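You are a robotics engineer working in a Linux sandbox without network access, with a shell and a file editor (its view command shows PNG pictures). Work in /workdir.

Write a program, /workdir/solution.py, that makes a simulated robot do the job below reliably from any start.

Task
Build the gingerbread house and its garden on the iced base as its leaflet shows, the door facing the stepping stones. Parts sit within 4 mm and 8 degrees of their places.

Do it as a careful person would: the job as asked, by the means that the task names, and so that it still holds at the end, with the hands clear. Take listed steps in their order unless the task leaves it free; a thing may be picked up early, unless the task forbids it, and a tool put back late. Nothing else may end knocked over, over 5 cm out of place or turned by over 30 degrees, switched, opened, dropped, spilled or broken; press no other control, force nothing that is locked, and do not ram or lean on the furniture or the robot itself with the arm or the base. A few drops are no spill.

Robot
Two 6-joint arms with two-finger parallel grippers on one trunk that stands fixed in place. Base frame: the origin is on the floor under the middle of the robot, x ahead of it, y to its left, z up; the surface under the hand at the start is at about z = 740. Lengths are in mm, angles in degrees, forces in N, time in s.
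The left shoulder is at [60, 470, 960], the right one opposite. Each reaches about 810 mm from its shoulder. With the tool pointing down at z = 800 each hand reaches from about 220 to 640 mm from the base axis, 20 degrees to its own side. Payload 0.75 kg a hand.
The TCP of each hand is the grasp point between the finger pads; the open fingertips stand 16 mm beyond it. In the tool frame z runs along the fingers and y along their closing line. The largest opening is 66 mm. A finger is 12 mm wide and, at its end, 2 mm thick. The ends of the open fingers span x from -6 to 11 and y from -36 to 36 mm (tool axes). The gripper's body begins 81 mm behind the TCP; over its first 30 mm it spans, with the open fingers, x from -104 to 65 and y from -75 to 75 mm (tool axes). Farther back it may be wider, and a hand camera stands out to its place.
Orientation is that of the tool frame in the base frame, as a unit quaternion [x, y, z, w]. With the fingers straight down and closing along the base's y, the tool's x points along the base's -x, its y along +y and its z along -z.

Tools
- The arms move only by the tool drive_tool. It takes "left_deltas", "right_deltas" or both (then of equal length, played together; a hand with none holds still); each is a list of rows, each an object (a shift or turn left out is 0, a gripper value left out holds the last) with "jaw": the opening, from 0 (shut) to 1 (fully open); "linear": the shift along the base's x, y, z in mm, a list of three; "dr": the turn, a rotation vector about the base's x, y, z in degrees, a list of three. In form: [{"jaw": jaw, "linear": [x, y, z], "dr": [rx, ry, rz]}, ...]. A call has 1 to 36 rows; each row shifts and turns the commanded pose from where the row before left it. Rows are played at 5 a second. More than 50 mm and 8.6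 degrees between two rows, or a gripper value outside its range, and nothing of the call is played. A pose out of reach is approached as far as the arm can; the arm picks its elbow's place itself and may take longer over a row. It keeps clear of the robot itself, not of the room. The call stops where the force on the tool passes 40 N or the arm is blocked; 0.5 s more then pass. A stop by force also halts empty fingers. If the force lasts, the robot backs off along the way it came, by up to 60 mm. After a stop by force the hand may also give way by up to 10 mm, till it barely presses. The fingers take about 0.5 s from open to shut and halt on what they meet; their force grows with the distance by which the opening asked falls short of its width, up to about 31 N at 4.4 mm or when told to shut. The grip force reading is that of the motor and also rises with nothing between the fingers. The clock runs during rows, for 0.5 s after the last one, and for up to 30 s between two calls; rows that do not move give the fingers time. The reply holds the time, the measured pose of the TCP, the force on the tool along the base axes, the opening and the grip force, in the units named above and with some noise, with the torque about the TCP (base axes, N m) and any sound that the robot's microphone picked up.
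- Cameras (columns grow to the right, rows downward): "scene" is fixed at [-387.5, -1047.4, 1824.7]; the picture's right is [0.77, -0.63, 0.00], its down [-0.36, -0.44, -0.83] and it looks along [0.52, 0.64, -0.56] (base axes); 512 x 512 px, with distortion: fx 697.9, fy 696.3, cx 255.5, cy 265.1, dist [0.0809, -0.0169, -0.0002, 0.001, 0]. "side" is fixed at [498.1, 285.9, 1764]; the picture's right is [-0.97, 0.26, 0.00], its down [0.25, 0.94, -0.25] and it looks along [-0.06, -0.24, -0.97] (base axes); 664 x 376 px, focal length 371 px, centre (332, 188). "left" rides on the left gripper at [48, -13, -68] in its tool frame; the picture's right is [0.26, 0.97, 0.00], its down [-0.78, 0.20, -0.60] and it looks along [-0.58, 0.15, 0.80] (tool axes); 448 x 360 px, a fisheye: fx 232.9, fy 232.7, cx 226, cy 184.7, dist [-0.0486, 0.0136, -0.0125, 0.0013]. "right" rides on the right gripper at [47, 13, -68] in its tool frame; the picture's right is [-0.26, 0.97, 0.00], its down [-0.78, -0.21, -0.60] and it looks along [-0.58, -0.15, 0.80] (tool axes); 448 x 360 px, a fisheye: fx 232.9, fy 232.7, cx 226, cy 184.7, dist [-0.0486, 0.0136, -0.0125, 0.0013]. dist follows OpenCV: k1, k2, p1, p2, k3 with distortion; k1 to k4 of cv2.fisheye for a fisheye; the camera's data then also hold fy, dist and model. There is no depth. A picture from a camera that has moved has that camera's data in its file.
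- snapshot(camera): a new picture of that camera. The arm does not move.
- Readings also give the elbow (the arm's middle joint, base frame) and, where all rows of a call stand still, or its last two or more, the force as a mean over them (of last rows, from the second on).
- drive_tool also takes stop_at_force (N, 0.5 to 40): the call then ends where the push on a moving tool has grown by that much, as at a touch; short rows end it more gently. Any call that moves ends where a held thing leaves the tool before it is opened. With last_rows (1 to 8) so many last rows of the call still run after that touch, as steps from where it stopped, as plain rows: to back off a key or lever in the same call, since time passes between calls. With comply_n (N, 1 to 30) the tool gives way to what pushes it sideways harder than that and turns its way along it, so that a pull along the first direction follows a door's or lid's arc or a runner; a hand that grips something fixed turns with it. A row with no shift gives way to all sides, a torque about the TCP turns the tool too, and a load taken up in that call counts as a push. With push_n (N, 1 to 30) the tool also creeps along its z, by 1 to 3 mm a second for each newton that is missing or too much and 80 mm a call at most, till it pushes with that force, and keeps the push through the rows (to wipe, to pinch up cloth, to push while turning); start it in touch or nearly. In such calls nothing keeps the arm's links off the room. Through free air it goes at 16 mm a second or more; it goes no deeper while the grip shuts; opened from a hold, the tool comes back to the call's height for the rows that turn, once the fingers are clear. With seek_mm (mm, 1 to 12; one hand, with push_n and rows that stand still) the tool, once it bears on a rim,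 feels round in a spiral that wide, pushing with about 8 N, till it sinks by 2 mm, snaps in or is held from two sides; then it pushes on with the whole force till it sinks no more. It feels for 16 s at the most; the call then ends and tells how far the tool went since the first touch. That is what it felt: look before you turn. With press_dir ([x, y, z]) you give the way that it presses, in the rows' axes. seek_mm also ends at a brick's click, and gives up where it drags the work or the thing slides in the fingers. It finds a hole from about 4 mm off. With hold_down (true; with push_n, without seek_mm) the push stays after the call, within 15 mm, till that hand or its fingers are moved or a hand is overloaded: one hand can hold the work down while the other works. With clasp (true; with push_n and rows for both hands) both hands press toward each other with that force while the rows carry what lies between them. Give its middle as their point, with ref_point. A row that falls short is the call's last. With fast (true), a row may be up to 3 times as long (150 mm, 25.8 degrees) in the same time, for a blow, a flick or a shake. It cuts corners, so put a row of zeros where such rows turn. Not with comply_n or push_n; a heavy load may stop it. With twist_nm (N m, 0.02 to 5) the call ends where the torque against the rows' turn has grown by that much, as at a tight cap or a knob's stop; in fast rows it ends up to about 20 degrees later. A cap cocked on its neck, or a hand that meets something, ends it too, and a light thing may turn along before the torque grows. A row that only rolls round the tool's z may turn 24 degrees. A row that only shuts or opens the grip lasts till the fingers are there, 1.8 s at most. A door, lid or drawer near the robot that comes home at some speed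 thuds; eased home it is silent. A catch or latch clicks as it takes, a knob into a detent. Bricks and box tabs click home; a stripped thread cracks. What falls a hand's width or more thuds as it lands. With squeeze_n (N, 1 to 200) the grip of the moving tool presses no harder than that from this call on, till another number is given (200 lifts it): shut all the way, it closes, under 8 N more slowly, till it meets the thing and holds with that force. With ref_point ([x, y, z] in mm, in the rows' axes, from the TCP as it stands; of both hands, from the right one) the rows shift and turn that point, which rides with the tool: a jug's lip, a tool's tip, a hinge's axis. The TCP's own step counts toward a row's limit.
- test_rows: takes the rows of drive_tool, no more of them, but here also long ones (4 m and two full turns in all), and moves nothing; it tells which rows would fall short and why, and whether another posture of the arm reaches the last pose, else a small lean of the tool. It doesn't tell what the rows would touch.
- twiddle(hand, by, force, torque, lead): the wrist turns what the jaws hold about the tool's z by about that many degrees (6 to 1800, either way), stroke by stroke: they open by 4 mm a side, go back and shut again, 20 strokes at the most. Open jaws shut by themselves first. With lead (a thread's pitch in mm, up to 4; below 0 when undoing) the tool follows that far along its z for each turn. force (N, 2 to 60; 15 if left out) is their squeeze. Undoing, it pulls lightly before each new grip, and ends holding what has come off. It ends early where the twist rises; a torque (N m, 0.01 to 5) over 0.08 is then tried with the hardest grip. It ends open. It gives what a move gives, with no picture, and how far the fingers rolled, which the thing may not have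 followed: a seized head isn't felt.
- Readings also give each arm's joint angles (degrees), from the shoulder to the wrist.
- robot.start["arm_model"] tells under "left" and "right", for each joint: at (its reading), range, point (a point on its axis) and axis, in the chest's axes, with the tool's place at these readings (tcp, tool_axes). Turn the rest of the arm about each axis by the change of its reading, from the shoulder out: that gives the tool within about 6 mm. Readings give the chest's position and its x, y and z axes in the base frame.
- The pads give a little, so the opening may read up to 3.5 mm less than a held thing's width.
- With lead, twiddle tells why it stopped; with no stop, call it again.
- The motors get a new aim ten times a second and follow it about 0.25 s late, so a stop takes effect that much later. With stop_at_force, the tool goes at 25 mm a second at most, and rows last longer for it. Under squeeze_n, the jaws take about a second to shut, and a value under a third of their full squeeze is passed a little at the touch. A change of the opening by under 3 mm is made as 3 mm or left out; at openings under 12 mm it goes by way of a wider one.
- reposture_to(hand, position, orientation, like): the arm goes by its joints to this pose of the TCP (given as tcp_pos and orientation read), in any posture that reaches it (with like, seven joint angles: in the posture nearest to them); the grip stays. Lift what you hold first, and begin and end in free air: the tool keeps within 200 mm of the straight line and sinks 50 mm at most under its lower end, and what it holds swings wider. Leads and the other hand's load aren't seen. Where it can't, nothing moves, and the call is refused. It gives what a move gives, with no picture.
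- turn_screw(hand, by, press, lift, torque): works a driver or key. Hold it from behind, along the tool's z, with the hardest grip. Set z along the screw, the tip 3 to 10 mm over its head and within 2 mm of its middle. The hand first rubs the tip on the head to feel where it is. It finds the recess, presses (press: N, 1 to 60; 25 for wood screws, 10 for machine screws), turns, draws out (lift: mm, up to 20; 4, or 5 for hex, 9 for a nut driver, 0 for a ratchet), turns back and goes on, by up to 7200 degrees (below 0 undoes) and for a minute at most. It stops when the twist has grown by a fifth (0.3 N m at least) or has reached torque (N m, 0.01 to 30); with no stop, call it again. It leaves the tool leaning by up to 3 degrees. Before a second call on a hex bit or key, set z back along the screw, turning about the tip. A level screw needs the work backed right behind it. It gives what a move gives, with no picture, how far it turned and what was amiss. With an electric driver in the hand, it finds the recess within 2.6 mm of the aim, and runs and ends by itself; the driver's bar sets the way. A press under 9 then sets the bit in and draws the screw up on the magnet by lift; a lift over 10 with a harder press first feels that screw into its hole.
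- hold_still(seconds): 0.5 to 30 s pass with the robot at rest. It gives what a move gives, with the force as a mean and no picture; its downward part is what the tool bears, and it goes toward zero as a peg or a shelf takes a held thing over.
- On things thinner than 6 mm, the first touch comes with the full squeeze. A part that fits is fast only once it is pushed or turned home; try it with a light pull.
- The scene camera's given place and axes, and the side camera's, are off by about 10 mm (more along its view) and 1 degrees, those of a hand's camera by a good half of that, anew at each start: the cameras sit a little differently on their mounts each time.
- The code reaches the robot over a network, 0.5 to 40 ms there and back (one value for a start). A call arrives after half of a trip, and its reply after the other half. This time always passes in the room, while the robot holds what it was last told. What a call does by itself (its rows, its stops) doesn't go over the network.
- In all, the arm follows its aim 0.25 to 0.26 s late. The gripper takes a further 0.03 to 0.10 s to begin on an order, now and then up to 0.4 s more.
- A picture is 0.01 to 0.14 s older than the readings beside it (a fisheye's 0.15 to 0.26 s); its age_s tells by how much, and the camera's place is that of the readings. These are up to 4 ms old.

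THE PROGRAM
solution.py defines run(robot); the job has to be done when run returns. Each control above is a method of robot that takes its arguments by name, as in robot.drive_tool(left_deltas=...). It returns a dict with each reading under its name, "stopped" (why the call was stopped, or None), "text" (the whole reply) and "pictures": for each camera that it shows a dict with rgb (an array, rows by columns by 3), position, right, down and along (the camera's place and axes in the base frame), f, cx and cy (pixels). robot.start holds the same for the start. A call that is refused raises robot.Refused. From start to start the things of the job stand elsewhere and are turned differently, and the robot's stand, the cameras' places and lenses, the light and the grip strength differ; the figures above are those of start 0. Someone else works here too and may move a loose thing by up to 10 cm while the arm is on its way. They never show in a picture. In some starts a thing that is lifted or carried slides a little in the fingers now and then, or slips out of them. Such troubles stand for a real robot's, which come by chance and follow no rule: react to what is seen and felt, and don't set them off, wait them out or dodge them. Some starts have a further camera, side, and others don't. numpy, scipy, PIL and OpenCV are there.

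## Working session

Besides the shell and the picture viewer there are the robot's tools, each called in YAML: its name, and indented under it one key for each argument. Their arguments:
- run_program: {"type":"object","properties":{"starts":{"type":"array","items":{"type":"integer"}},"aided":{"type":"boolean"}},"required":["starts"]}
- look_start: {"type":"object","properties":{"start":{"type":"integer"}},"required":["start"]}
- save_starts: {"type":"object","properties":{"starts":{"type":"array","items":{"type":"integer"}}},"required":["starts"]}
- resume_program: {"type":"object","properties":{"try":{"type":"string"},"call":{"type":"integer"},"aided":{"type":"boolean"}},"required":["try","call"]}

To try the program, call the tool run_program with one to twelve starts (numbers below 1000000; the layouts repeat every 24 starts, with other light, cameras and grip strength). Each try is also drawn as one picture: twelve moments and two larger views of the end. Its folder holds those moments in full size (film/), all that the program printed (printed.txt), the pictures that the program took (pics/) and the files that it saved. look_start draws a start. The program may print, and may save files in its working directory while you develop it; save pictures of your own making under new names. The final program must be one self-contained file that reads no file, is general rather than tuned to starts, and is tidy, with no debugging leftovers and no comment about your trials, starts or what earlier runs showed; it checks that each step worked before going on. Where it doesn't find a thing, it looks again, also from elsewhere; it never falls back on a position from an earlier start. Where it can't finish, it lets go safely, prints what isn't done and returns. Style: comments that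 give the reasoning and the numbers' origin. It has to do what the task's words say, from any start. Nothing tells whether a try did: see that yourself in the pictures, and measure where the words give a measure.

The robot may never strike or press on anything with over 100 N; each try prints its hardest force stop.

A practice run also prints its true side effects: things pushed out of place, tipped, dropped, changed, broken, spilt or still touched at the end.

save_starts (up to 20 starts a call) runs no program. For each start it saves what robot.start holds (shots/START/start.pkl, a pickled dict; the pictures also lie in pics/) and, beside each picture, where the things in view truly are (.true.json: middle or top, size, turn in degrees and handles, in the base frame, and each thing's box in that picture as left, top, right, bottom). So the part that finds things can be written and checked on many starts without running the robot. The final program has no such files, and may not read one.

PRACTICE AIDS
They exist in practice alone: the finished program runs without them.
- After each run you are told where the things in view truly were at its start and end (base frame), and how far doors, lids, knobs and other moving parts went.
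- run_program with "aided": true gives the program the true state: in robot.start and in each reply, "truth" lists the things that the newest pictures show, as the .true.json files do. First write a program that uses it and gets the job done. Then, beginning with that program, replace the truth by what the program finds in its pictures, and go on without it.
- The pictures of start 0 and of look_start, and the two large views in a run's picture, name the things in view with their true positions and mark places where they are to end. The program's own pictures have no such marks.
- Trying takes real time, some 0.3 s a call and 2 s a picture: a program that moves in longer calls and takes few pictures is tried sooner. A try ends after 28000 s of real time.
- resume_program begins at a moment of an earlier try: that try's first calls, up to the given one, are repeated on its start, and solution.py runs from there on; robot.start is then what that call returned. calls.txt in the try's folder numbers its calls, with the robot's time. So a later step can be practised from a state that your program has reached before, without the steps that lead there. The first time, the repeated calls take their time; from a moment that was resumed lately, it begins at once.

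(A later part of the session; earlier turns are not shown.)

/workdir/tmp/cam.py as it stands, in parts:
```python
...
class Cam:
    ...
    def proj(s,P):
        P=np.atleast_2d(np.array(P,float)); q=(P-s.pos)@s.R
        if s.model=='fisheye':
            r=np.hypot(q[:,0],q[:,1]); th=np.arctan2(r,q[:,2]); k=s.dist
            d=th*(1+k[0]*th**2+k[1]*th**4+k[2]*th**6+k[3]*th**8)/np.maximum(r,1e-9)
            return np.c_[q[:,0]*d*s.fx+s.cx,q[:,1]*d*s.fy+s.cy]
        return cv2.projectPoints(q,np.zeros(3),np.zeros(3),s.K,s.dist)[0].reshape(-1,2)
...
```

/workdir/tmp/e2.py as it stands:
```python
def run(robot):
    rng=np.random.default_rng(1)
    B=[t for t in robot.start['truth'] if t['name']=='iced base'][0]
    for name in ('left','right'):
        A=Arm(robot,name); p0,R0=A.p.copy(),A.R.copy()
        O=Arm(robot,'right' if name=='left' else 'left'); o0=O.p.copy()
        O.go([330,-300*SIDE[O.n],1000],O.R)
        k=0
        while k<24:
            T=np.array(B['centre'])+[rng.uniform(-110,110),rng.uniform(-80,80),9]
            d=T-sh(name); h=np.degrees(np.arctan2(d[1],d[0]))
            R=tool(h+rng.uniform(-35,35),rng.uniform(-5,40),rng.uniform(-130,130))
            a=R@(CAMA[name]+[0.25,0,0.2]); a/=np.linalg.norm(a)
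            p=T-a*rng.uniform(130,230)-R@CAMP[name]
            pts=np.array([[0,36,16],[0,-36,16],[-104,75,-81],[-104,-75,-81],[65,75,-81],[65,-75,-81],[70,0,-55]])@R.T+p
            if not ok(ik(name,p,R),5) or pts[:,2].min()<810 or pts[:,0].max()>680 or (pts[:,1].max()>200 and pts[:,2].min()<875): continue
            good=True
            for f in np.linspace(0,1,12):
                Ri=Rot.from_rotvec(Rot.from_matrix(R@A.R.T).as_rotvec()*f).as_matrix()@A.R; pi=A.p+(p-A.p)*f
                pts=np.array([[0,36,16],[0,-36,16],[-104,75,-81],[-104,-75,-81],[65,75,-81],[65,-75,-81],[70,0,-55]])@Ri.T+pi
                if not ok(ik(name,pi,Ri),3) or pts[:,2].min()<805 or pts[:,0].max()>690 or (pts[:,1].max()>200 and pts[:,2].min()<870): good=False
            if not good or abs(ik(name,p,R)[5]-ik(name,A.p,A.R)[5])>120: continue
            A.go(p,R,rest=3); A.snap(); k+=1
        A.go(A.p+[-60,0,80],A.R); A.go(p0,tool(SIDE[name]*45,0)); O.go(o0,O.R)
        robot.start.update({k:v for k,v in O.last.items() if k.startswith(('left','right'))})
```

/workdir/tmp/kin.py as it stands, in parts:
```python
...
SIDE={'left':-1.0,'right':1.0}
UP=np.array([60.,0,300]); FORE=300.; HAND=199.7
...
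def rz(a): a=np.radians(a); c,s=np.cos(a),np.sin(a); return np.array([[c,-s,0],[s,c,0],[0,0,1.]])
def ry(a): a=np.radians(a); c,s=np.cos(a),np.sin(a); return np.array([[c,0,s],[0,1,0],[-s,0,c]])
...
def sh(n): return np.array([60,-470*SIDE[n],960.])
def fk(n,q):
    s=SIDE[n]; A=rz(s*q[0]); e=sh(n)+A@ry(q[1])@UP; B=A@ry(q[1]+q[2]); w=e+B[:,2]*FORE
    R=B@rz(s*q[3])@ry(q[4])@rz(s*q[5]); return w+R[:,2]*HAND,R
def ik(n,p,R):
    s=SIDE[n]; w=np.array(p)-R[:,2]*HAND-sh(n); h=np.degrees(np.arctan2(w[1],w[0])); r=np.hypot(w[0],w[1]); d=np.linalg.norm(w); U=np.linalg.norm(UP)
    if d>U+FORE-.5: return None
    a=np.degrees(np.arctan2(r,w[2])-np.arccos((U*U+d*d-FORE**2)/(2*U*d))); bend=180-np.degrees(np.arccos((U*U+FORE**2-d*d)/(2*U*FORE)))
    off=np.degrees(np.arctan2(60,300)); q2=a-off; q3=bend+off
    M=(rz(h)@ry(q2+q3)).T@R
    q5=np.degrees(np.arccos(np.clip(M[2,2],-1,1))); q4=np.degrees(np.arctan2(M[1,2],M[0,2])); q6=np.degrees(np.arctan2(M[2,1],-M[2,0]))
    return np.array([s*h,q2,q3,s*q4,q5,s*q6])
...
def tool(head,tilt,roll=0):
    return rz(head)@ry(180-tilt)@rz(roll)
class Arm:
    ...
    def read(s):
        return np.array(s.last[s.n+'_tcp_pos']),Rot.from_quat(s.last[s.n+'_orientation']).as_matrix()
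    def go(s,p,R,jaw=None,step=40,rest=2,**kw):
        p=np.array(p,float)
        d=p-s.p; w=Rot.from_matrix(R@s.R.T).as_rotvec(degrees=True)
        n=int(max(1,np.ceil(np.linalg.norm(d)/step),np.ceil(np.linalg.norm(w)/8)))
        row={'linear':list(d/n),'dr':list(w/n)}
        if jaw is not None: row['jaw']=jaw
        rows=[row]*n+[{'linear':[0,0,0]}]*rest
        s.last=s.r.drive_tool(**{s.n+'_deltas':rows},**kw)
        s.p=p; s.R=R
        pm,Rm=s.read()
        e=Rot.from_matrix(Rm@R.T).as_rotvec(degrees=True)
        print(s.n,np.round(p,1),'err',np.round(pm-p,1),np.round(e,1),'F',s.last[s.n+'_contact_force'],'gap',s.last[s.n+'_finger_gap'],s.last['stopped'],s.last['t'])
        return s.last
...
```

View /workdir/tmp/a.png

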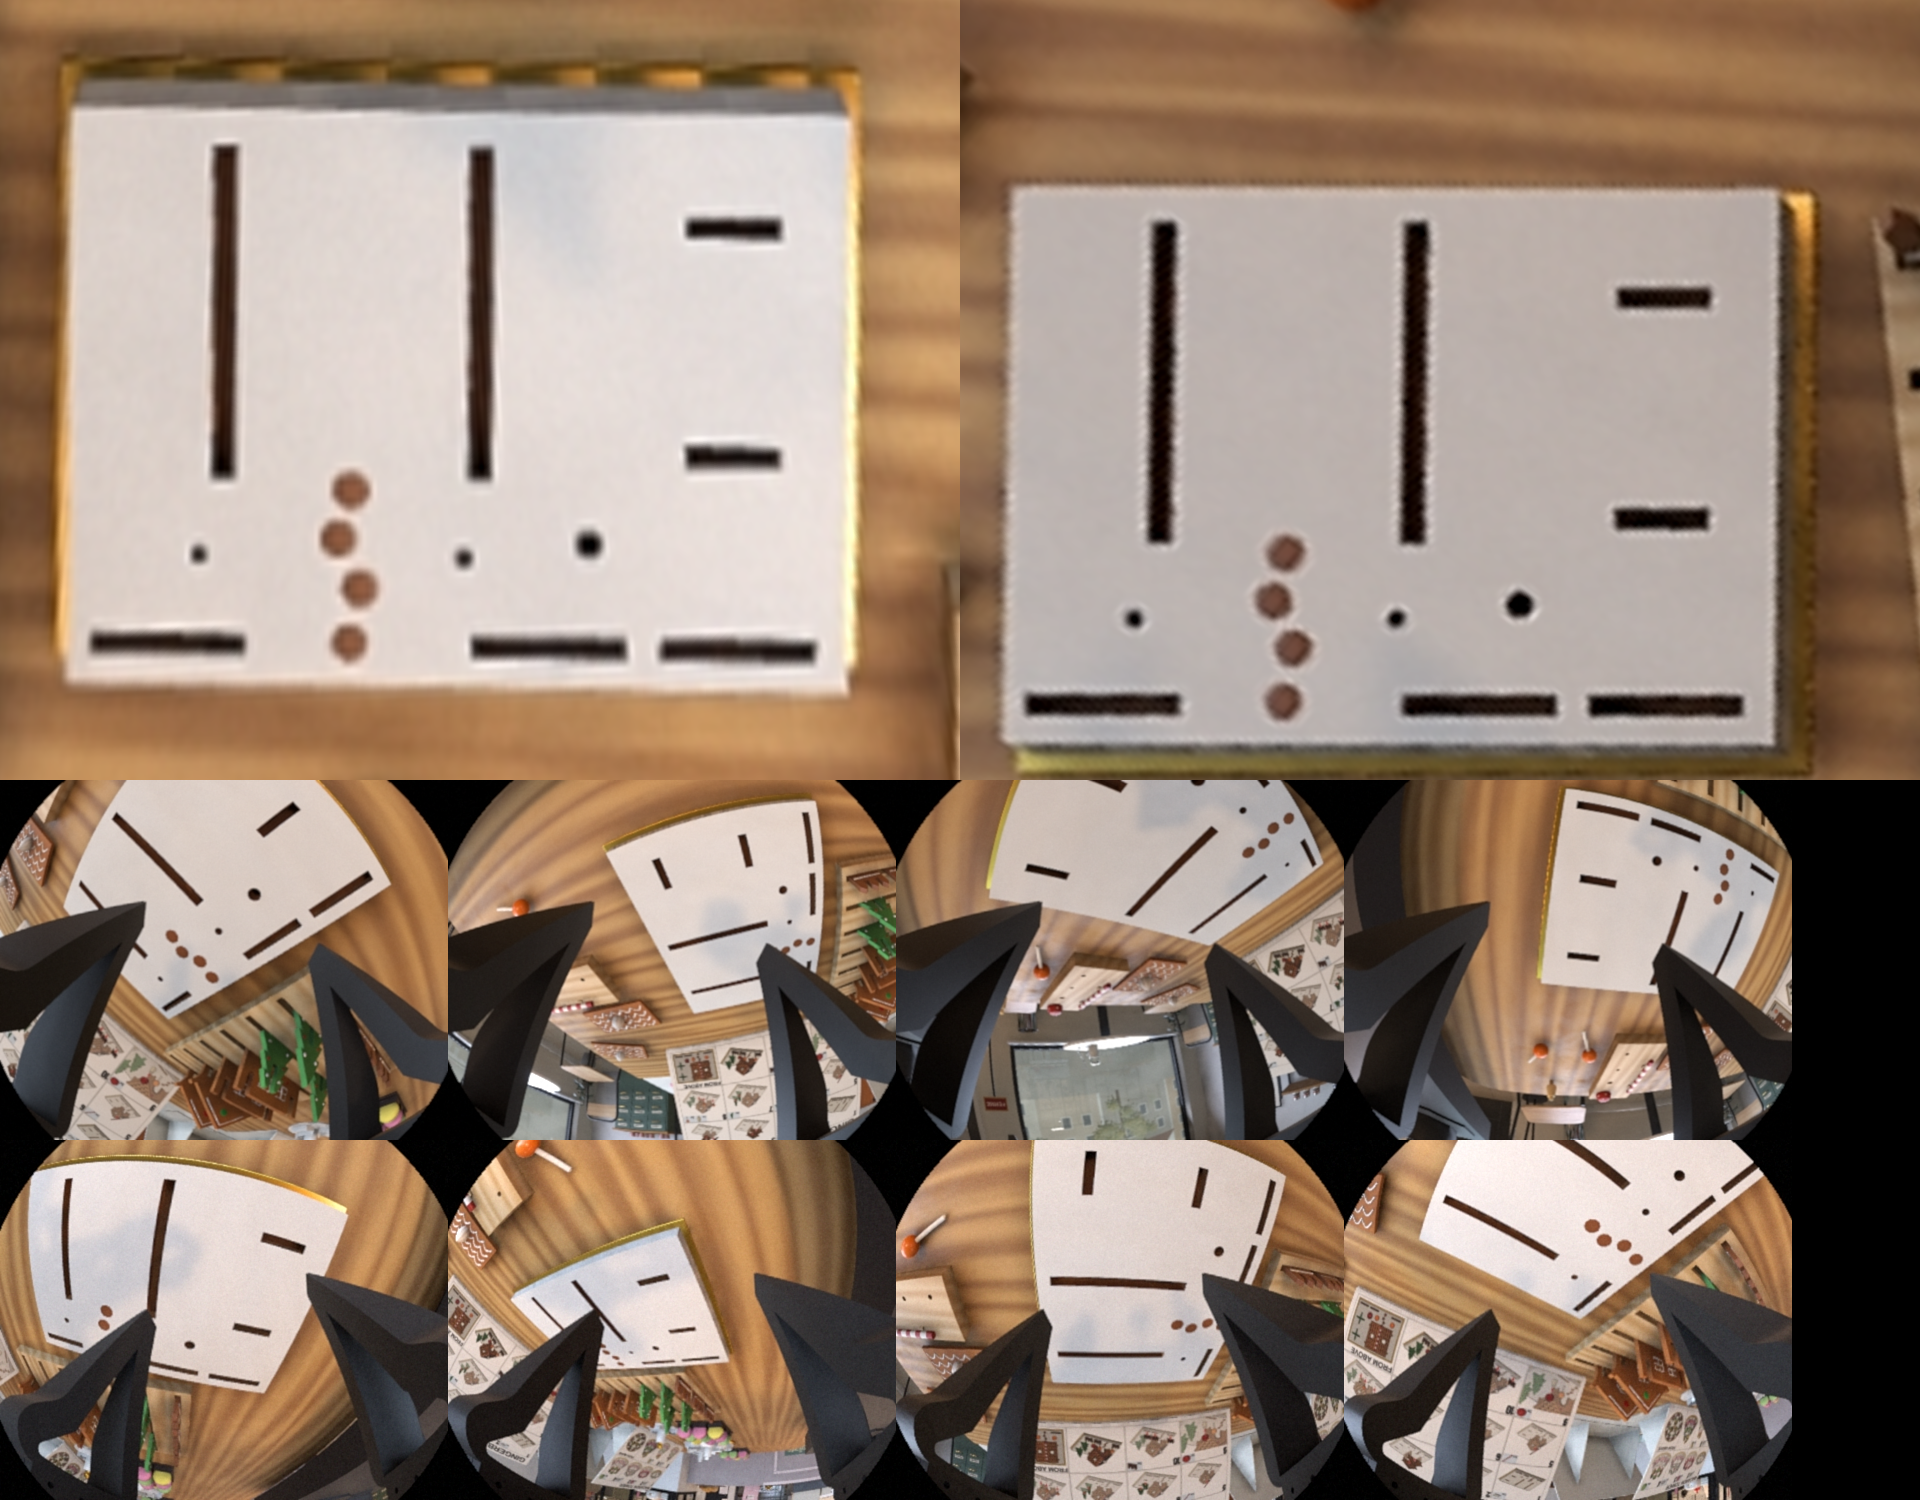

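```bash
cd /workdir/tmp; cat > ba.py <<'E'
from cam import *
from kin import rz,ry,rx
from scipy.ndimage import map_coordinates, gaussian_filter
from scipy.optimize import least_squares
import copy
RECT=np.array([[-78.7,28,8.5,110.5],[7,28,8.5,110.5],[91,56.3,32,7.5],[91,-20.3,32,7.5],[-97.3,-83,51.5,7.5],[29.7,-83,51.5,7.5],[92.7,-83,51.5,7.5],[0,0,260,192]])
CIRC=np.array([[-87,-52,2.7],[1,-53,2.7],[43,-49,4.5],[-36,-31,6],[-40.5,-47,6],[-33.5,-63.5,6],[-37,-82,6.]])
def samples(RECT,CIRC,R0=RECT):
    P=[];N=[];I=[]
    for i,((x,y,w,h),r0) in enumerate(zip(RECT,R0)):
        sg=-1 if i==7 else 1
        for n,t,a,b,b0 in (((1,0),(0,1),w,h,r0[3]),((-1,0),(0,1),w,h,r0[3]),((0,1),(1,0),h,w,r0[2]),((0,-1),(1,0),h,w,r0[2])):
            k=max(2,int(b0/(10 if i==7 else 4)))
            for u in np.linspace(-1,1,k)*(b/2-2.5):
                P.append(np.array([x,y])+np.array(n)*a/2+np.array(t)*u); N.append(np.array(n)*sg); I.append(i)
    for i,(x,y,r) in enumerate(CIRC):
        for a in np.arange(12)*np.pi/6:
            n=np.array([np.cos(a),np.sin(a)]); P.append(np.array([x,y])+n*r); N.append(n); I.append(8+i)
    z=np.zeros((len(P),1)); return np.c_[P,z],np.c_[N,z],np.array(I)
def moved(c,x):
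    c=copy.copy(c); c.pos=c.pos+x[:3]; c.R=Rot.from_rotvec(x[3:6]).as_matrix()@c.R; return c
def edges(c,g,mask,P,N,w):
    uv=c.proj(P); T=np.cross([0,0,1],N); t=c.proj(P+T*.5)-uv; t/=np.linalg.norm(t,axis=1)[:,None]; n=np.c_[t[:,1],-t[:,0]]
    n*=np.sign(((c.proj(P+N*.5)-uv)*n).sum(1))[:,None]
    s=np.arange(-w-1,w+1.01,.25); q=uv[:,None]+s[None,:,None]*n[:,None]
    pr=sum(map_coordinates(g,[q[...,1]+k*t[:,None,1],q[...,0]+k*t[:,None,0]],order=1,mode='nearest') for k in(-1,0,1))/3
    m=map_coordinates(mask,[q[...,1],q[...,0]],order=0,cval=0).min(1)>0
    d=pr[:,6:]-pr[:,:-6]; sd=s[3:-3]; j=np.clip(d.argmax(1),3,len(sd)-4); r=np.arange(len(P))
    a,b,e=d[r,j-3],d[r,j],d[r,j+3]; off=sd[j]+.75*np.clip(.5*(a-e)/np.minimum(a-2*b+e,-1e-6),-1,1)
    return uv+off[:,None]*n,n,m&(b>25)&(b>=a)&(b>=e)
def fit(c,g,mask,P,N,ws=(12,8,5,3,2)):
    for w in ws:
        e,n,v=edges(c,g,mask,P,N,w)
        if v.sum()<30: return c,99,0
        f=lambda x:((moved(c,x).proj(P[v])-e[v])*n[v]).sum(1)
        r=least_squares(f,np.zeros(6),loss='cauchy',f_scale=w/6,x_scale=[1,1,1,.005,.005,.005]); c=moved(c,r.x)
    return c,np.median(abs(r.fun)),(abs(r.fun)<.6).sum()
def coarse(c,g,mask,P,N):
    a,b=np.meshgrid(np.arange(-180,180,1.),np.arange(-150,150,1.)); m=c.proj(np.stack([a,b,a*0],-1).reshape(-1,3)).reshape(*a.shape,2).astype(np.float32)
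    im=cv2.remap(g,m[...,0],m[...,1],1); v=cv2.remap(mask,m[...,0],m[...,1],0)
    im=(np.clip(im/np.percentile(im[v>0],90),0,1)-.55)*v
    best=[]
    for sc in (.92,.96,1,1.04,1.08):
      for yaw in np.arange(-6,7,2):
        T=np.zeros((220,290),np.float32); A=rz(yaw)[:2,:2]*sc
        def poly(x,y,w,h,val): cv2.fillPoly(T,[np.int32((np.array([[x-w/2,y-h/2],[x+w/2,y-h/2],[x+w/2,y+h/2],[x-w/2,y+h/2]])@A.T+[145,110])*8)],val,shift=3)
        T[:]=-.3; poly(*RECT[7],.3)
        for r in RECT[:7]: poly(*r,-3)
        for x,y,r in CIRC: cv2.circle(T,tuple(np.int32(A@[x,y]+[145,110])),int(r),-3,-1)
        res=cv2.matchTemplate(im.astype(np.float32),T,cv2.TM_CCORR); _,mx,_,l=cv2.minMaxLoc(res); best.append((mx/sc,sc,yaw,l[0]+145-180,l[1]+110-150))
    _,sc,yaw,x,y=max(best); c=copy.copy(c); Rz=rz(-yaw); c.pos=Rz@(c.pos-[x,y,0])/sc; c.R=Rz@c.R; return c
if __name__=='__main__':
    P,N,I=samples(RECT,CIRC); V=[]
    for s in (0,9,10):
        log=pickle.load(open(f'../runs/005_start{s}/log.pkl','rb'))
        B=[t for t in json.load(open(f'../shots/{s}/pics/000_side.true.json'))['things'] if t['name']=='iced base'][0]; Rb=rz(B['yaw']); pb=np.array(B['centre'])+[0,0,9]
        for hand in ('left','right'):
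            L=[l for l in log if l['hand']==hand]
            mx=np.percentile([cv2.GaussianBlur(l['pic']['rgb'],(0,0),1).max(2) for l in L],85,axis=0)
            mask=cv2.erode((mx>110).astype(np.uint8),np.ones((7,7),np.uint8)).astype(np.float32)
            for l in L:
                c=Cam(l['pic']); c.pos=Rb.T@(c.pos-pb); c.R=Rb.T@c.R; g=l['pic']['rgb'].min(2).astype(np.float32)
                c1,res,cnt=fit(coarse(c,g,mask,P,N),g,mask,P,N)
                V.append(dict(s=s,hand=hand,c0=c,c=c1,g=g,mask=mask,res=res,cnt=cnt,read=l['read'],cmd=l['cmd'],Rb=Rb,pb=pb))
            print(s,hand,[(round(float(v['res']),2),int(v['cnt'])) for v in V[-24:]])
    pickle.dump(V,open('V.pkl','wb'))
E
python3 ba.py
```

```text
0 left [(0.3, 248), (0.28, 303), (0.26, 277), (0.25, 290), (0.27, 256), (0.29, 180), (0.24, 217), (0.3, 246), (0.28, 279), (0.29, 182), (0.23, 239), (0.26, 258), (0.27, 290), (0.26, 306), (0.26, 248), (0.25, 234), (0.26, 196), (0.25, 297), (0.26, 277), (0.28, 247), (0.26, 270), (0.31, 253), (0.24, 212), (0.28, 267)]
0 right [(0.25, 291), (0.21, 259), (0.2, 256), (0.22, 187), (0.26, 296), (0.25, 294), (0.23, 305), (0.24, 321), (0.24, 289), (0.25, 270), (0.16, 316), (0.19, 328), (0.29, 220), (0.2, 207), (0.22, 319), (0.26, 236), (0.21, 267), (0.27, 255), (0.21, 274), (0.18, 321), (0.21, 336), (0.2, 293), (0.24, 242), (0.24, 303)]
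9 left [(0.34, 243), (0.37, 238), (0.32, 244), (0.35, 255), (0.3, 240), (0.32, 244), (0.28, 284), (0.35, 211), (0.33, 184), (0.32, 188), (0.36, 191), (0.33, 226), (0.29, 243), (0.3, 225), (0.26, 139), (0.34, 204), (0.37, 143), (0.3, 230), (0.36, 252), (0.37, 248), (0.32, 242), (0.33, 210), (0.34, 247), (0.23, 154)]
9 right [(0.32, 287), (0.29, 294), (0.25, 288), (0.3, 256), (0.36, 272), (0.25, 220), (0.37, 270), (0.28, 246), (0.28, 250), (0.31, 162), (0.28, 248), (0.27, 248), (0.31, 245), (0.33, 186), (0.25, 208), (0.32, 267), (0.26, 242), (0.31, 254), (0.31, 302), (0.3, 282), (0.37, 253), (0.33, 267), (0.34, 254), (0.28, 187)]
10 left [(0.33, 211), (0.31, 219), (0.31, 264), (0.37, 200), (0.32, 252), (0.32, 263), (0.33, 218), (0.27, 287), (0.29, 256), (0.24, 222), (0.32, 270), (0.35, 267), (0.25, 232), (0.36, 245), (0.28, 237), (0.31, 277), (0.3, 239), (0.3, 264), (0.37, 283), (0.26, 206), (0.27, 270), (0.31, 238), (0.3, 202), (0.36, 219)]
10 right [(0.34, 224), (0.44, 225), (0.41, 215), (0.27, 275), (0.36, 153), (0.4, 173), (0.31, 165), (0.32, 254), (0.32, 204), (0.36, 192), (0.27, 280), (0.27, 197), (0.4, 204), (0.38, 225), (0.31, 232), (0.38, 202), (0.39, 126), (0.32, 270), (0.4, 157), (0.36, 243), (0.43, 252), (0.29, 274), (0.42, 165), (0.31, 248)]
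```

```bash
cd /workdir/tmp; cat > ba2.py <<'E'
from ba import *
V=pickle.load(open('V.pkl','rb'))
R,C=RECT.copy(),CIRC.copy()
np.set_printoptions(precision=2,suppress=True,linewidth=160)
for it in range(3):
    P,N,I=samples(R,C); x0=np.r_[R.ravel(),C.ravel()]; n=len(x0)
    dP=[]
    for k in range(n):
        x=x0.copy(); x[k]+=.1; dP.append((samples(x[:32].reshape(8,4),x[32:].reshape(7,3))[0]-P)/.1)
    dP=np.array(dP); H=np.zeros((n+1,n+1)); G=np.zeros(n+1); rs=[]
    for v in V:
        v['c'],v['res'],v['cnt']=fit(v['c'],v['g'],v['mask'],P,N,(2,))
        c=v['c']; e,nn,m=edges(c,v['g'],v['mask'],P,N,2); u=c.proj(P); r=((u-e)*nn).sum(1)
        Jp=np.stack([((c.proj(P+d*.01)-u)*nn).sum(1)/.01 for d in np.eye(3)],1)
        Jg=np.c_[np.einsum('kpd,pd->pk',dP,Jp),np.ones(len(P))]
        Jc=np.stack([((moved(c,d*1e-4).proj(P)-u)*nn).sum(1)/1e-4 for d in np.eye(6)],1)
        w=m/(1+(r/.3)**2)*np.where(I==7,.3,1); A=Jc.T@(Jc*w[:,None]); Bm=Jc.T@(Jg*w[:,None])
        H+=Jg.T@(Jg*w[:,None])-Bm.T@np.linalg.solve(A,Bm); G+=Jg.T@(w*r)-Bm.T@np.linalg.solve(A,Jc.T@(w*r))
    free=[k for k in range(n+1) if k not in(28,29,30)]
    d=np.zeros(n+1); d[free]=-np.linalg.solve(H[np.ix_(free,free)],G[free]); x=x0+d[:n]; R,C=x[:32].reshape(8,4),x[32:].reshape(7,3)
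    print('bias px',d[-1],np.mean([v['res'] for v in V]))
print(R,C,sep='\n'); pickle.dump(V,open('V2.pkl','wb')); pickle.dump((R,C),open('RC.pkl','wb'))
for v in V[:6]+V[24:30]+V[48:52]+V[72:76]:
    print(v['hand'],v['Rb']@(v['c'].pos-v['c0'].pos),v['Rb']@Rot.from_matrix(v['c'].R@v['c0'].R.T).as_rotvec(degrees=True))
E
python3 ba2.py
```

```text
bias px -0.14687059240539058 0.29651551181926544
bias px -0.17208572312784404 0.2056108095012445
bias px -0.17543621549492283 0.21417737661718944
[[-78.09  28.41   8.24 111.11]
 [  7.26  28.41   8.32 111.11]
 [ 91.44  57.74  31.86   7.24]
 [ 91.47 -18.35  31.89   7.29]
 [-96.39 -82.3   52.24   7.17]
 [ 30.58 -82.28  52.16   7.2 ]
 [ 93.53 -82.27  52.21   7.24]
 [  0.     0.   260.   191.14]]
[[-86.22 -52.8    2.86]
 [  2.18 -52.83   2.81]
 [ 43.8  -47.79   4.49]
 [-35.49 -30.57   6.21]
 [-39.57 -46.82   6.21]
 [-32.45 -63.08   6.21]
 [-35.5  -81.35   6.19]]
left [-8.71  2.57 18.53] [-1.5   2.67  5.46]
left [-11.    13.01   8.79] [-2.81  3.06  6.12]
left [-5.66 13.69 16.8 ] [-1.92  2.49  5.42]
left [-9.06  2.62 15.14] [-2.22  2.67  5.53]
left [-4.87 17.02 13.3 ] [-2.79  2.33  4.97]
left [-4.25 18.55 12.04] [-2.87  3.1   4.29]
right [ 5.86  1.16 -2.4 ] [-2.48 -0.36  1.39]
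right [-3.24  0.98  0.28] [-2.58  0.08  0.86]
right [ 5.67  2.54 -2.39] [-2.4   0.06  1.56]
right [ 6.78  1.76 -3.72] [-2.52 -0.25  1.43]
right [ 5.28  1.93 -2.15] [-2.43 -0.13  1.46]
right [ 5.06  1.97 -2.25] [-2.41 -0.51  1.23]
left [ -1.6   -4.51 -10.55] [ 0.78 -3.15 -1.33]
left [ -0.87 -11.04 -10.28] [ 0.52 -3.49 -0.42]
left [ -3.61 -15.6   -5.38] [ 0.43 -3.05 -1.81]
left [ -6.82 -10.9   -9.36] [ 0.92 -3.63 -0.51]
right [ 1.93 -1.12 -6.93] [-2.75 -2.37  3.16]
right [ 3.49 -0.38 -2.92] [-2.12 -1.52  3.2 ]
right [ 4.61 -0.83 -2.95] [-2.5  -1.34  2.86]
right [ 3.8   0.17 -4.67] [-3.04 -1.79  3.16]
```

```bash
cd /workdir/tmp; cat > ba3.py <<'E'
from ba import *
from kin import *
np.set_printoptions(precision=2,suppress=True,linewidth=170)
R=np.array([[-77,28,8.2,109.3],[7,28,8.2,109.3],[90,57,31.3,7.2],[90,-18,31.3,7.2],[-95,-81,51.3,7.2],[30,-81,51.3,7.2],[92,-81,51.3,7.2],[0,0,256,188]])
C=np.array([[-85,-52,2.8],[2,-52,2.8],[43,-47,4.4],[-35,-30,6.1],[-39,-46,6.1],[-32,-62,6.1],[-35,-80,6.1]])
P,N,I=samples(R,C); V=pickle.load(open('V2.pkl','rb')); D=[]
for v in V:
    v['c'].pos=v['c'].pos*256/260
    c,res,cnt=fit(v['c'],v['g'],v['mask'],P,N,(2,2)); c0=v['c0']; h=v['hand']
    D.append(dict(s=v['s'],hand=h,p=v['Rb']@c.pos+v['pb'],R=v['Rb']@c.R,p0=v['Rb']@c0.pos+v['pb'],R0=v['Rb']@c0.R,read=v['read'],cmd=v['cmd'],res=res,cnt=cnt,pb=v['pb']))
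pickle.dump(D,open('D.pkl','wb')); print(np.mean([d['res'] for d in D]))
E
python3 ba3.py; cat > kfit.py <<'E'
from kin import *
import pickle
from scipy.optimize import least_squares
np.set_printoptions(precision=2,suppress=True,linewidth=170)
D=pickle.load(open('D.pkl','rb'))
def frames(n,q):
    s=SIDE[n]; A=rz(s*q[0]); e=sh(n)+A@ry(q[1])@UP; B=A@ry(q[1]+q[2]); w=e+B[:,2]*FORE; C=B@rz(s*q[3]); R=C@ry(q[4])@rz(s*q[5])
    return [sh(n),sh(n),e,w,w,w],[np.array([0,0,s]),A[:,1],A[:,1],s*B[:,2],C[:,1],s*R[:,2]],R
def grav(n,q):
    o,a,R=frames(n,q); m=[((o[1]+o[2])/2,.8,1),((o[2]+o[3])/2,.85,2),(o[3]+R[:,2]*80-R[:,0]*10,.9,5)]
    return np.array([sum(a[j]@np.cross(c-o[j],[0,0,-9.81*w/1000]) for c,w,k in m if k>=j) for j in range(6)])
for s in (0,9,10):
  for h in ('left','right'):
    L=[d for d in D if d['s']==s and d['hand']==h]; prev=None
    for d in L:
        q=np.delete(d['read'][h+'_joint angles'],2); p,R=fk(h,q); d['q']=q
        d['mp']=R.T@(d['p0']-p); d['mR']=R.T@d['R0']; d['g']=grav(h,q); d['dq']=ik(h,*d['cmd'])-q; d['dir']=np.sign(q-prev)*(abs(q-prev)>1) if prev is not None else q*0; prev=q
    mp=np.mean([d['mp'] for d in L],0); mR=Rot.from_matrix([d['mR'] for d in L]).mean().as_matrix()
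    def res(x,mode):
        out=[]
        for d in L:
            q=d['q']+x[:6]+(mode>0)*x[15:21]*d['g']+(mode>1)*x[21:27]*d['dir']; p,R=fk(h,q); cp=p+R@(mp+x[6:9]); cR=R@Rot.from_rotvec(x[9:12],degrees=True).as_matrix()@mR
            Z=rz(x[14]); tp=Z@(d['p']-d['pb'])+d['pb']+[x[12],x[13],0]; tR=Z@d['R']
            e=Rot.from_matrix(tR@cR.T).as_rotvec(); out.append(np.r_[tp-cp+np.cross(e,R@[-48,0,100]),np.degrees(e)*2])
        return np.r_[np.ravel(out),x[:6]/10,x[6:9]/20,x[9:12]/3,x[12:15],x[15:]/3]
    for mode in (0,1,2):
        r=least_squares(res,np.zeros(27),args=(mode,),loss='soft_l1'); e=r.fun[:6*len(L)].reshape(-1,6)/[1,1,1,2,2,2]
        print(s,h,mode,'rms',e.std(0),'off',r.x[:6],'cam',r.x[6:12],'b',r.x[12:15], *(['\n     g',r.x[15:21],'bl',r.x[21:]] if mode else []))
print(mp,mR)
E
python3 kfit.py
```

```text
0.22827719126005863
0 left 0 rms [0.35 0.28 0.49 0.08 0.06 0.05] off [-1.43 -0.17 -0.09  3.21  1.05  3.23] cam [  8.04  -3.75 -11.18  -0.36  -0.47  -0.24] b [-0.33  0.29  0.09]
0 left 1 rms [0.35 0.27 0.46 0.08 0.06 0.05] off [-1.44 -0.08  0.47  3.21  1.1   3.21] cam [  8.02  -3.75 -11.23  -0.36  -0.49  -0.25] b [-0.14  0.12  0.09] 
     g [ 0.   -0.   -0.18  0.16  0.12 -0.03] bl [0. 0. 0. 0. 0. 0.]
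0 left 2 rms [0.29 0.28 0.42 0.08 0.05 0.05] off [-1.44 -0.12  0.16  3.22  1.11  3.23] cam [  8.05  -3.69 -11.16  -0.37  -0.49  -0.25] b [-0.09  0.06  0.1 ] 
     g [ 0.    0.01 -0.11 -0.07  0.16 -0.01] bl [-0.02 -0.    0.03 -0.02  0.02  0.  ]
0 right 0 rms [0.92 2.14 1.1  0.56 0.26 0.09] off [ 0.1   0.33 -0.33 -1.7   1.86 -0.3 ] cam [-6.68  1.1   3.96 -0.11 -0.04  0.1 ] b [-1.87 -3.25 -0.71]
0 right 1 rms [0.87 2.1  1.05 0.56 0.26 0.08] off [ 0.12  0.17  0.57 -1.72  1.99 -0.28] cam [-6.53  1.06  2.77 -0.09  0.06  0.06] b [-1.76 -2.89 -0.7 ] 
     g [ 0.    0.05 -0.3  -0.91 -0.57  0.5 ] bl [0. 0. 0. 0. 0. 0.]
0 right 2 rms [0.82 2.02 1.01 0.58 0.25 0.09] off [ 0.13  0.04  0.74 -1.77  1.95 -0.22] cam [-6.46  1.04  2.96 -0.11  0.07  0.03] b [-1.78 -2.93 -0.71] 
     g [-0.    0.05 -0.33 -1.3  -0.51  0.86] bl [-0.01 -0.03 -0.05 -0.11 -0.    0.  ]
9 left 0 rms [0.36 0.29 0.61 0.12 0.08 0.06] off [ 1.43 -0.    0.34 -3.52 -1.54  0.76] cam [-6.17 -0.84 10.43 -0.17  0.15  0.06] b [ 0.5  -0.5  -0.89]
9 left 1 rms [0.33 0.28 0.58 0.12 0.08 0.06] off [ 1.43  0.27 -0.57 -3.54 -1.62  0.76] cam [-6.25 -0.95 10.59 -0.15  0.15  0.05] b [ 0.32 -0.28 -0.9 ] 
     g [-0.   -0.04  0.28  0.15 -0.06  0.23] bl [0. 0. 0. 0. 0. 0.]
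9 left 2 rms [0.28 0.27 0.55 0.12 0.09 0.06] off [ 1.43  0.06 -0.66 -3.54 -1.62  0.74] cam [-6.27 -0.94 10.68 -0.16  0.16  0.02] b [ 0.31 -0.27 -0.88] 
     g [ 0.   -0.02  0.31 -0.16 -0.08  0.38] bl [ 0.01 -0.02  0.03 -0.04  0.03 -0.  ]
9 right 0 rms [0.35 1.69 0.89 0.26 0.16 0.2 ] off [ 0.38 -0.13  0.39 -2.38  0.75 -1.11] cam [ 1.39 -0.06  7.35  0.54  0.03 -0.38] b [-1.6  -3.14 -0.45]
9 right 1 rms [0.29 1.6  0.78 0.26 0.16 0.21] off [ 0.41  1.36 -1.17 -2.42  0.68 -1.07] cam [ 1.42  0.22  4.4   0.56  0.08 -0.29] b [-1.59 -2.79 -0.53] 
     g [-0.   -0.12  0.37 -0.53 -1.04 -0.34] bl [0. 0. 0. 0. 0. 0.]
9 right 2 rms [0.35 1.56 0.77 0.25 0.18 0.2 ] off [ 0.43  1.79 -1.69 -2.44  0.88 -1.05] cam [ 1.37  0.24  4.44  0.54  0.07 -0.28] b [-1.42 -2.2  -0.51] 
     g [ 0.   -0.16  0.45 -0.59 -1.3  -0.19] bl [-0.02  0.03 -0.03 -0.05 -0.14  0.02]
10 left 0 rms [0.4  0.32 0.52 0.05 0.08 0.06] off [-0.81 -0.15  0.02  2.83 -0.48 -0.3 ] cam [-4.81  0.99 -6.78  0.3   0.29  0.04] b [ 1.29 -3.18 -0.  ]
10 left 1 rms [0.38 0.31 0.51 0.05 0.08 0.06] off [-0.83  0.34 -0.93  2.83 -0.53 -0.29] cam [-4.84  0.97 -7.11  0.3   0.29  0.04] b [ 1.25 -2.86  0.02] 
     g [ 0.   -0.06  0.27 -0.14 -0.15  0.26] bl [0. 0. 0. 0. 0. 0.]
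10 left 2 rms [0.34 0.3  0.45 0.05 0.08 0.06] off [-0.82  0.61 -0.97  2.82 -0.54 -0.29] cam [-4.83  0.97 -7.35  0.3   0.28  0.02] b [ 1.26 -2.91  0.01] 
     g [ 0.   -0.08  0.26 -0.03 -0.01  0.09] bl [-0.01  0.03  0.01  0.03  0.01 -0.01]
10 right 0 rms [0.29 0.6  0.61 0.06 0.11 0.07] off [-0.5  -0.37  0.55  1.77 -1.22  1.66] cam [ 6.94  2.04 -2.47 -0.69 -0.    0.04] b [2.25 1.35 0.08]
10 right 1 rms [0.31 0.61 0.57 0.07 0.11 0.07] off [-0.46 -0.63  0.18  1.76 -1.29  1.64] cam [ 6.98  2.08 -2.11 -0.69  0.    0.08] b [1.14 0.87 0.11] 
     g [ 0.   -0.    0.21 -0.03 -0.49  0.14] bl [0. 0. 0. 0. 0. 0.]
10 right 2 rms [0.29 0.61 0.58 0.06 0.11 0.07] off [-0.47 -0.72  0.35  1.75 -1.31  1.63] cam [ 6.99  2.09 -2.09 -0.7   0.01  0.08] b [1.08 0.83 0.12] 
     g [-0.    0.01  0.18 -0.06 -0.43  0.12] bl [ 0.   -0.02 -0.03 -0.01 -0.01  0.01]
[ 47.25  12.63 -68.57] [[-0.26 -0.77 -0.58]
 [ 0.97 -0.21 -0.15]
 [-0.   -0.6   0.8 ]]
```

```bash
cd /workdir/tmp; sed -e "s/for mode in (0,1,2):/for mode in (0,):/" -e "s/for s in (0,9,10):/for s in (0,9):/" -e "s/for h in ('left','right'):/for h in ('right',):/" -e "s/^print(mp,mR)//" kfit.py > kfit2.py; cat >> kfit2.py <<'E'
        for d,ee in zip(L,e): print(ee,d['q'].round(0),round(d['res'],2),d['cnt'])
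E
python3 kfit2.py | head -52
```

```text
0 right 0 rms [0.92 2.14 1.1  0.56 0.26 0.09] off [ 0.1   0.33 -0.33 -1.7   1.86 -0.3 ] cam [-6.68  1.1   3.96 -0.11 -0.04  0.1 ] b [-1.87 -3.25 -0.71]
[-0.28 -0.19 -0.53 -0.13 -0.01  0.02] [55. 47. 56.  1. 62. 24.] 0.13 338
[-0.72 -0.89  0.68 -0.05  0.06 -0.01] [ 49.  59.  26.   2.  98. -78.] 0.1 267
[-0.2   0.18 -0.64 -0.02 -0.05  0.01] [46. 52. 56.  2. 54. -4.] 0.12 262
[ 0.67  0.01  0.12 -0.07 -0.21 -0.14] [47. 59. 41. 10. 43. 45.] 0.07 221
[ 0.01  0.45  0.37  0.11 -0.13 -0.05] [49. 42. 63.  3. 66.  6.] 0.16 298
[ 0.04 -0.13 -0.03  0.02 -0.1  -0.01] [56. 50. 47.  1. 68. 20.] 0.16 338
[ 0.39  0.5   0.16 -0.18 -0.    0.01] [ 61.  58.  29. -11.  79. 112.] 0.15 348
[ 0.65 -0.44 -0.02 -0.05 -0.14 -0.04] [59. 44. 65. -5. 53. 43.] 0.14 360
[ 0.29  0.1   0.04 -0.03 -0.03 -0.06] [ 46.  48.  66.  32.  40. -66.] 0.11 315
[ 0.77 -0.44  0.73 -0.15 -0.04 -0.04] [  48.   41.   76.   21.   37. -129.] 0.09 289
[ 0.48 -0.55  0.82 -0.   -0.07 -0.16] [  44.   28.   95.   20.   38. -122.] 0.08 328
[ 0.03 -0.58  0.09 -0.06 -0.04 -0.07] [ 43.  28.  95.  34.  40. -96.] 0.1 341
[ 1.25  6.86  2.16 -1.47  0.39  0.21] [  33.   57.   38.   17.   68. -158.] 0.22 206
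[-0.77  5.37 -0.39 -0.97 -0.41 -0.17] [ 52.  40.  68.   1.  68. -59.] 0.21 188
[ 0.45 -0.5   0.86 -0.11  0.05 -0.1 ] [ 49.  41.  73.   9.  43. -93.] 0.09 344
[-3.91  3.09 -4.31 -2.27  1.05  0.08] [ 42.  60.  23.   2.  92. -84.] 0.23 210
[-0.07  0.72  0.49  0.1  -0.11 -0.16] [ 30.  40.  80.  40.  36. -52.] 0.11 278
[-0.05  5.75 -1.23 -0.91 -0.2  -0.16] [ 51.  40.  75. -13.  42. -48.] 0.25 242
[ 0.09 -0.48  0.03 -0.06 -0.01  0.02] [ 53.  42.  71.   2.  55. -83.] 0.09 287
[ 0.12 -0.83 -0.66 -0.1  -0.11 -0.14] [ 49.  29. 100.  26.  24.  -3.] 0.13 332
[-0.17 -0.32  0.13 -0.09 -0.17  0.03] [ 57.  37.  86. -10.  26.  58.] 0.14 374
[ 0.15 -0.35 -0.1  -0.02 -0.02  0.04] [ 55.  55.  46. -16.  53.  26.] 0.09 325
[-0.26  0.47  0.13  0.04 -0.09 -0.05] [ 42.  54.  50.   9.  58. -13.] 0.11 256
[-0.4  -0.17 -0.6  -0.21 -0.02  0.01] [55. 59. 30. -3. 75. 58.] 0.11 350
9 right 0 rms [0.35 1.69 0.89 0.26 0.16 0.2 ] off [ 0.38 -0.13  0.39 -2.38  0.75 -1.11] cam [ 1.39 -0.06  7.35  0.54  0.03 -0.38] b [-1.6  -3.14 -0.45]
[ 0.12  1.9  -2.01 -0.58 -0.28 -0.23] [ 57.  22. 104.  -3.  32. -22.] 0.27 271
[ 0.3  -0.84  0.94 -0.25  0.05 -0.07] [  50.   25.   89.    2.   54. -106.] 0.23 332
[ 0.47  0.68  0.46 -0.16  0.16  0.17] [ 44.  50.  50.   2.  77. -63.] 0.25 305
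[ 0.13  1.29  0.16 -0.53  0.07 -0.18] [ 48.  36.  86.  -4.  34. -40.] 0.2 268
[-0.28 -0.47 -0.4  -0.22  0.21 -0.  ] [ 52.  44.  64.   1.  72. -61.] 0.21 342
[ 0.07  7.11 -2.25 -1.07 -0.45 -0.86] [ 60.  14. 112.  -8.  38. -13.] 0.23 205
[-0.31 -0.14 -0.29 -0.04  0.07 -0.06] [51. 38. 72.  3. 61. 34.] 0.25 337
[-0.94  0.59 -0.47 -0.01  0.06  0.17] [49. 52. 43. -2. 69.  2.] 0.2 294
[-0.12 -1.08 -0.16 -0.06 -0.12 -0.07] [57. 32. 88.  1. 48. 24.] 0.24 318
[ 0.05 -0.13  0.26  0.13 -0.18 -0.02] [46. 59. 37.  8. 60. 38.] 0.14 208
[ 0.61 -0.42  1.05 -0.15  0.11 -0.05] [ 49.  34.  74.   2.  76. -80.] 0.21 296
[ 0.36 -1.28  0.83  0.09 -0.09 -0.07] [46. 34. 88.  2. 39. -4.] 0.22 284
[ 0.24 -0.2   0.29  0.01  0.08 -0.01] [ 46.  56.  43.   5.  71. -11.] 0.19 313
[ 0.4  -1.51  0.37 -0.02 -0.29 -0.2 ] [48. 41. 79. 16. 24. 38.] 0.16 222
[ 0.14  1.64  1.   -0.07  0.07  0.  ] [ 39.  60.  37.   9.  74. -39.] 0.16 231
[ 0.22  0.25  0.    0.13  0.14 -0.12] [49. 25. 91.  3. 54.  5.] 0.26 307
[-0.38  1.47  0.52  0.01 -0.23  0.12] [47. 49. 47. -4. 77. 54.] 0.21 273
[-0.36 -0.69 -0.25 -0.04  0.    0.06] [58. 32. 81.  0. 53. 20.] 0.25 335
[-0.08 -0.11 -1.13 -0.34 -0.14  0.03] [ 63.  33.  74. -13.  59. 117.] 0.26 372
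[-0.34 -1.43 -1.27 -0.13 -0.13 -0.07] [61. 28. 93. -7. 41. 46.] 0.24 343
[-0.13  0.13  0.42  0.03 -0.07  0.04] [50. 39. 73.  4. 59. 39.] 0.24 313
[-0.13  0.08 -0.47  0.   -0.06  0.02] [51. 46. 55.  6. 69. 27.] 0.21 345
[ 0.34  0.82 -0.81 -0.17 -0.13  0.16] [59. 50. 42.  1. 85. 87.] 0.25 321
[ 0.36  0.23  1.01 -0.09 -0.24 -0.15] [39. 43. 72. 14. 45. 46.] 0.16 219
```

```bash
cd /workdir
cd tmp; cat > fr.py <<'E'
exec(open('kfit.py').read().split('for s in (0,9,10)')[0])
import matplotlib
E
python3 -c "import matplotlib; print(matplotlib.__version__)"; which gcc g++ cc; python3 -c "import mujoco" ; pip list 2>/dev/null | head -40
cat > fr.py <<'E'
exec(open('kfit.py').read().split('for s in (0,9,10)')[0])
for s in (0,9,10):
  for h in ('left','right'):
    L=[d for d in D if d['s']==s and d['hand']==h]; prev=None; rows=[]
    for d in L:
        q=np.delete(d['read'][h+'_joint angles'],2); p,R=fk(h,q); qc=ik(h,*d['cmd']); o,a,_=frames(h,q)
        F=np.array(d['read'][h+'_mean force']); T=np.array(d['read'][h+'_wrist_torque'])
        tau=np.array([a[j]@(np.cross(p-o[j],F)/1000+T) for j in range(6)])
        if prev is not None:
            qb=ik(h,*[(d['cmd'][0]*.93+pc[0]*.07),Rot.from_rotvec(Rot.from_matrix(pc[1]@d['cmd'][1].T).as_rotvec()*.07).as_matrix()@d['cmd'][1]])
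            rows.append(np.r_[qc-q,np.sign(qc-qb)*(abs(qc-qb)>.4),grav(h,q),tau])
        prev=q; pc=d['cmd']
    rows=np.array(rows)
    print(s,h)
    for j in range(6):
        e,dr,g,t=rows[:,j],rows[:,6+j],rows[:,12+j],rows[:,18+j]
        k=np.polyfit(e,t,1)
        print('  j',j+1,'+: %.2f±%.2f  -: %.2f±%.2f'%(e[dr>0].mean(),e[dr>0].std(),e[dr<0].mean(),e[dr<0].std()),'g %.2f'%g.mean(),'tau/deg %.2f off %.2f res %.2f'%(*k,(t-np.polyval(k,e)).std()))
E
python3 fr.py
```

```text
0 left
  j 1 +: 0.16±0.21  -: 0.17±0.22 g 0.00 tau/deg 0.08 off -0.10 res 0.28
  j 2 +: -0.52±1.27  -: -1.50±0.51 g 9.03 tau/deg 0.12 off 0.83 res 0.89
  j 3 +: 0.09±0.76  -: 0.21±2.39 g 3.89 tau/deg -0.09 off 0.69 res 2.66
  j 4 +: -0.51±0.68  -: -0.71±0.86 g 0.03 tau/deg -0.01 off 0.00 res 0.09
  j 5 +: -0.05±0.90  -: -0.53±1.04 g 0.21 tau/deg -0.25 off 0.46 res 1.94
  j 6 +: 0.43±0.67  -: 0.77±0.83 g 0.00 tau/deg -0.01 off 0.00 res 0.04
0 right
  j 1 +: 0.33±0.16  -: 0.35±0.25 g 0.00 tau/deg -0.55 off 0.11 res 0.38
  j 2 +: -1.03±1.49  -: -2.10±0.42 g 9.25 tau/deg -0.13 off 0.39 res 0.67
  j 3 +: 0.52±0.98  -: 1.11±2.76 g 3.90 tau/deg 0.12 off 0.33 res 2.26
  j 4 +: -0.71±0.51  -: -0.50±1.01 g -0.06 tau/deg -0.00 off 0.02 res 0.08
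  j 5 +: -1.10±1.93  -: -0.69±1.30 g 0.23 tau/deg -0.14 off 0.25 res 1.90
  j 6 +: 0.79±0.94  -: 0.18±0.70 g -0.00 tau/deg -0.01 off -0.00 res 0.05
9 left
  j 1 +: 0.48±0.18  -: 0.37±0.20 g 0.00 tau/deg 0.24 off -0.19 res 0.31
  j 2 +: 0.13±0.85  -: -1.14±0.15 g 8.92 tau/deg 0.01 off 0.84 res 0.53
  j 3 +: -0.03±0.46  -: -0.48±1.81 g 3.86 tau/deg -0.22 off 0.96 res 2.57
  j 4 +: -0.95±0.80  -: -0.96±1.05 g 0.01 tau/deg -0.01 off 0.02 res 0.10
  j 5 +: -0.40±1.66  -: -0.54±1.23 g 0.22 tau/deg -0.18 off 0.80 res 1.91
  j 6 +: 0.43±0.86  -: 1.33±0.74 g 0.00 tau/deg 0.01 off 0.01 res 0.05
9 right
  j 1 +: 0.39±0.26  -: 0.30±0.15 g 0.00 tau/deg -0.06 off 0.04 res 0.27
  j 2 +: -0.64±0.51  -: -2.04±0.42 g 8.77 tau/deg 0.33 off 1.16 res 0.72
  j 3 +: 0.65±0.63  -: 0.28±1.11 g 3.83 tau/deg -0.71 off 1.01 res 2.86
  j 4 +: -0.19±0.15  -: -1.06±0.88 g -0.01 tau/deg -0.00 off -0.00 res 0.09
  j 5 +: -0.38±1.09  -: -0.22±0.63 g 0.20 tau/deg 0.19 off 0.72 res 2.08
  j 6 +: 0.91±0.89  -: 0.34±0.22 g 0.01 tau/deg 0.02 off -0.01 res 0.04
10 left
  j 1 +: 0.12±0.32  -: 0.23±0.19 g 0.00 tau/deg -0.13 off 0.06 res 0.39
  j 2 +: 0.60±0.50  -: -1.16±0.31 g 9.12 tau/deg 0.16 off 0.77 res 0.59
  j 3 +: -0.10±0.72  -: -1.16±1.43 g 3.90 tau/deg -0.67 off -0.33 res 2.37
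  j 4 +: -0.08±1.23  -: -0.74±1.33 g 0.01 tau/deg -0.03 off -0.05 res 0.10
  j 5 +: 0.16±0.93  -: -0.82±0.90 g 0.25 tau/deg 0.19 off 0.31 res 1.88
  j 6 +: 0.35±1.18  -: 0.52±1.20 g 0.00 tau/deg 0.01 off -0.00 res 0.06
10 right
  j 1 +: -0.29±0.14  -: -0.12±0.16 g 0.00 tau/deg 0.16 off 0.04 res 0.37
  j 2 +: -0.79±0.60  -: -1.87±0.51 g 8.37 tau/deg 0.22 off 1.19 res 0.48
  j 3 +: 1.06±0.70  -: 0.57±1.04 g 3.71 tau/deg -0.51 off 0.71 res 2.55
  j 4 +: 0.05±1.26  -: -0.62±1.06 g 0.01 tau/deg 0.02 off 0.02 res 0.10
  j 5 +: -0.72±1.07  -: -0.94±0.84 g 0.19 tau/deg 0.07 off 0.24 res 1.81
  j 6 +: -0.53±0.86  -: 0.05±0.83 g 0.01 tau/deg 0.00 off 0.01 res 0.05Traceback (most recent call last):
  File "<string>", line 1, in <module>
    import matplotlib; print(matplotlib.__version__)
    ^^^^^^^^^^^^^^^^^
ModuleNotFoundError: No module named 'matplotlib'
which: no gcc in (/usr/local/sbin:/usr/local/bin:/usr/sbin:/usr/bin:/sbin:/bin)
which: no g++ in (/usr/local/sbin:/usr/local/bin:/usr/sbin:/usr/bin:/sbin:/bin)
which: no cc in (/usr/local/sbin:/usr/local/bin:/usr/sbin:/usr/bin:/sbin:/bin)
```

```bash
cd /workdir; sed -i "s/^        print(s.n,np.round(p,1)/        if 0: print(s.n,np.round(p,1)/" tmp/kin.py; cat > tmp/e3.py <<'E'
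import pickle
def run(robot):
    A={n:Arm(robot,n) for n in SIDE}; out=[]
    q0={'left':ik('left',[450,110,900],tool(-40,15)),'right':ik('right',[330,-200,860],tool(45,0,60))}
    for n in A: A[n].go(*fk(n,q0[n]))
    def step(dq,tag,rest=0):
        kw={}
        for n,a in A.items():
            p,R=fk(n,q0[n]+dq); kw[n+'_deltas']=[{'linear':list(p-a.p),'dr':list(Rot.from_matrix(R@a.R.T).as_rotvec(degrees=True))}]+[{'linear':[0,0,0]}]*rest; a.p,a.R=p,R
        r=robot.drive_tool(**kw); out.append((tag,dq.copy(),{k:v for k,v in r.items() if k not in('pictures','text')}))
    for j in range(6):
        st=[.1,.25,.4,.3,.3,.3][j]; dq=np.zeros(6)
        for sg in [1]*10+[-1]*20+[1]*20+[-1]*10:
            dq[j]+=sg*st; step(dq,j)
    dq=np.array([1,-2,3,2,2,2.]); step(dq,'jump')
    for i in range(10): step(dq,'hold',i//3*3)
    dq=-dq*.4; step(dq,'jump')
    for i in range(10): step(dq,'hold',i//3*3)
    pickle.dump((q0,out),open('log.pkl','wb'))
E
cat tmp/kin.py tmp/e3.py > solution.py
```

```text
(no output)
```

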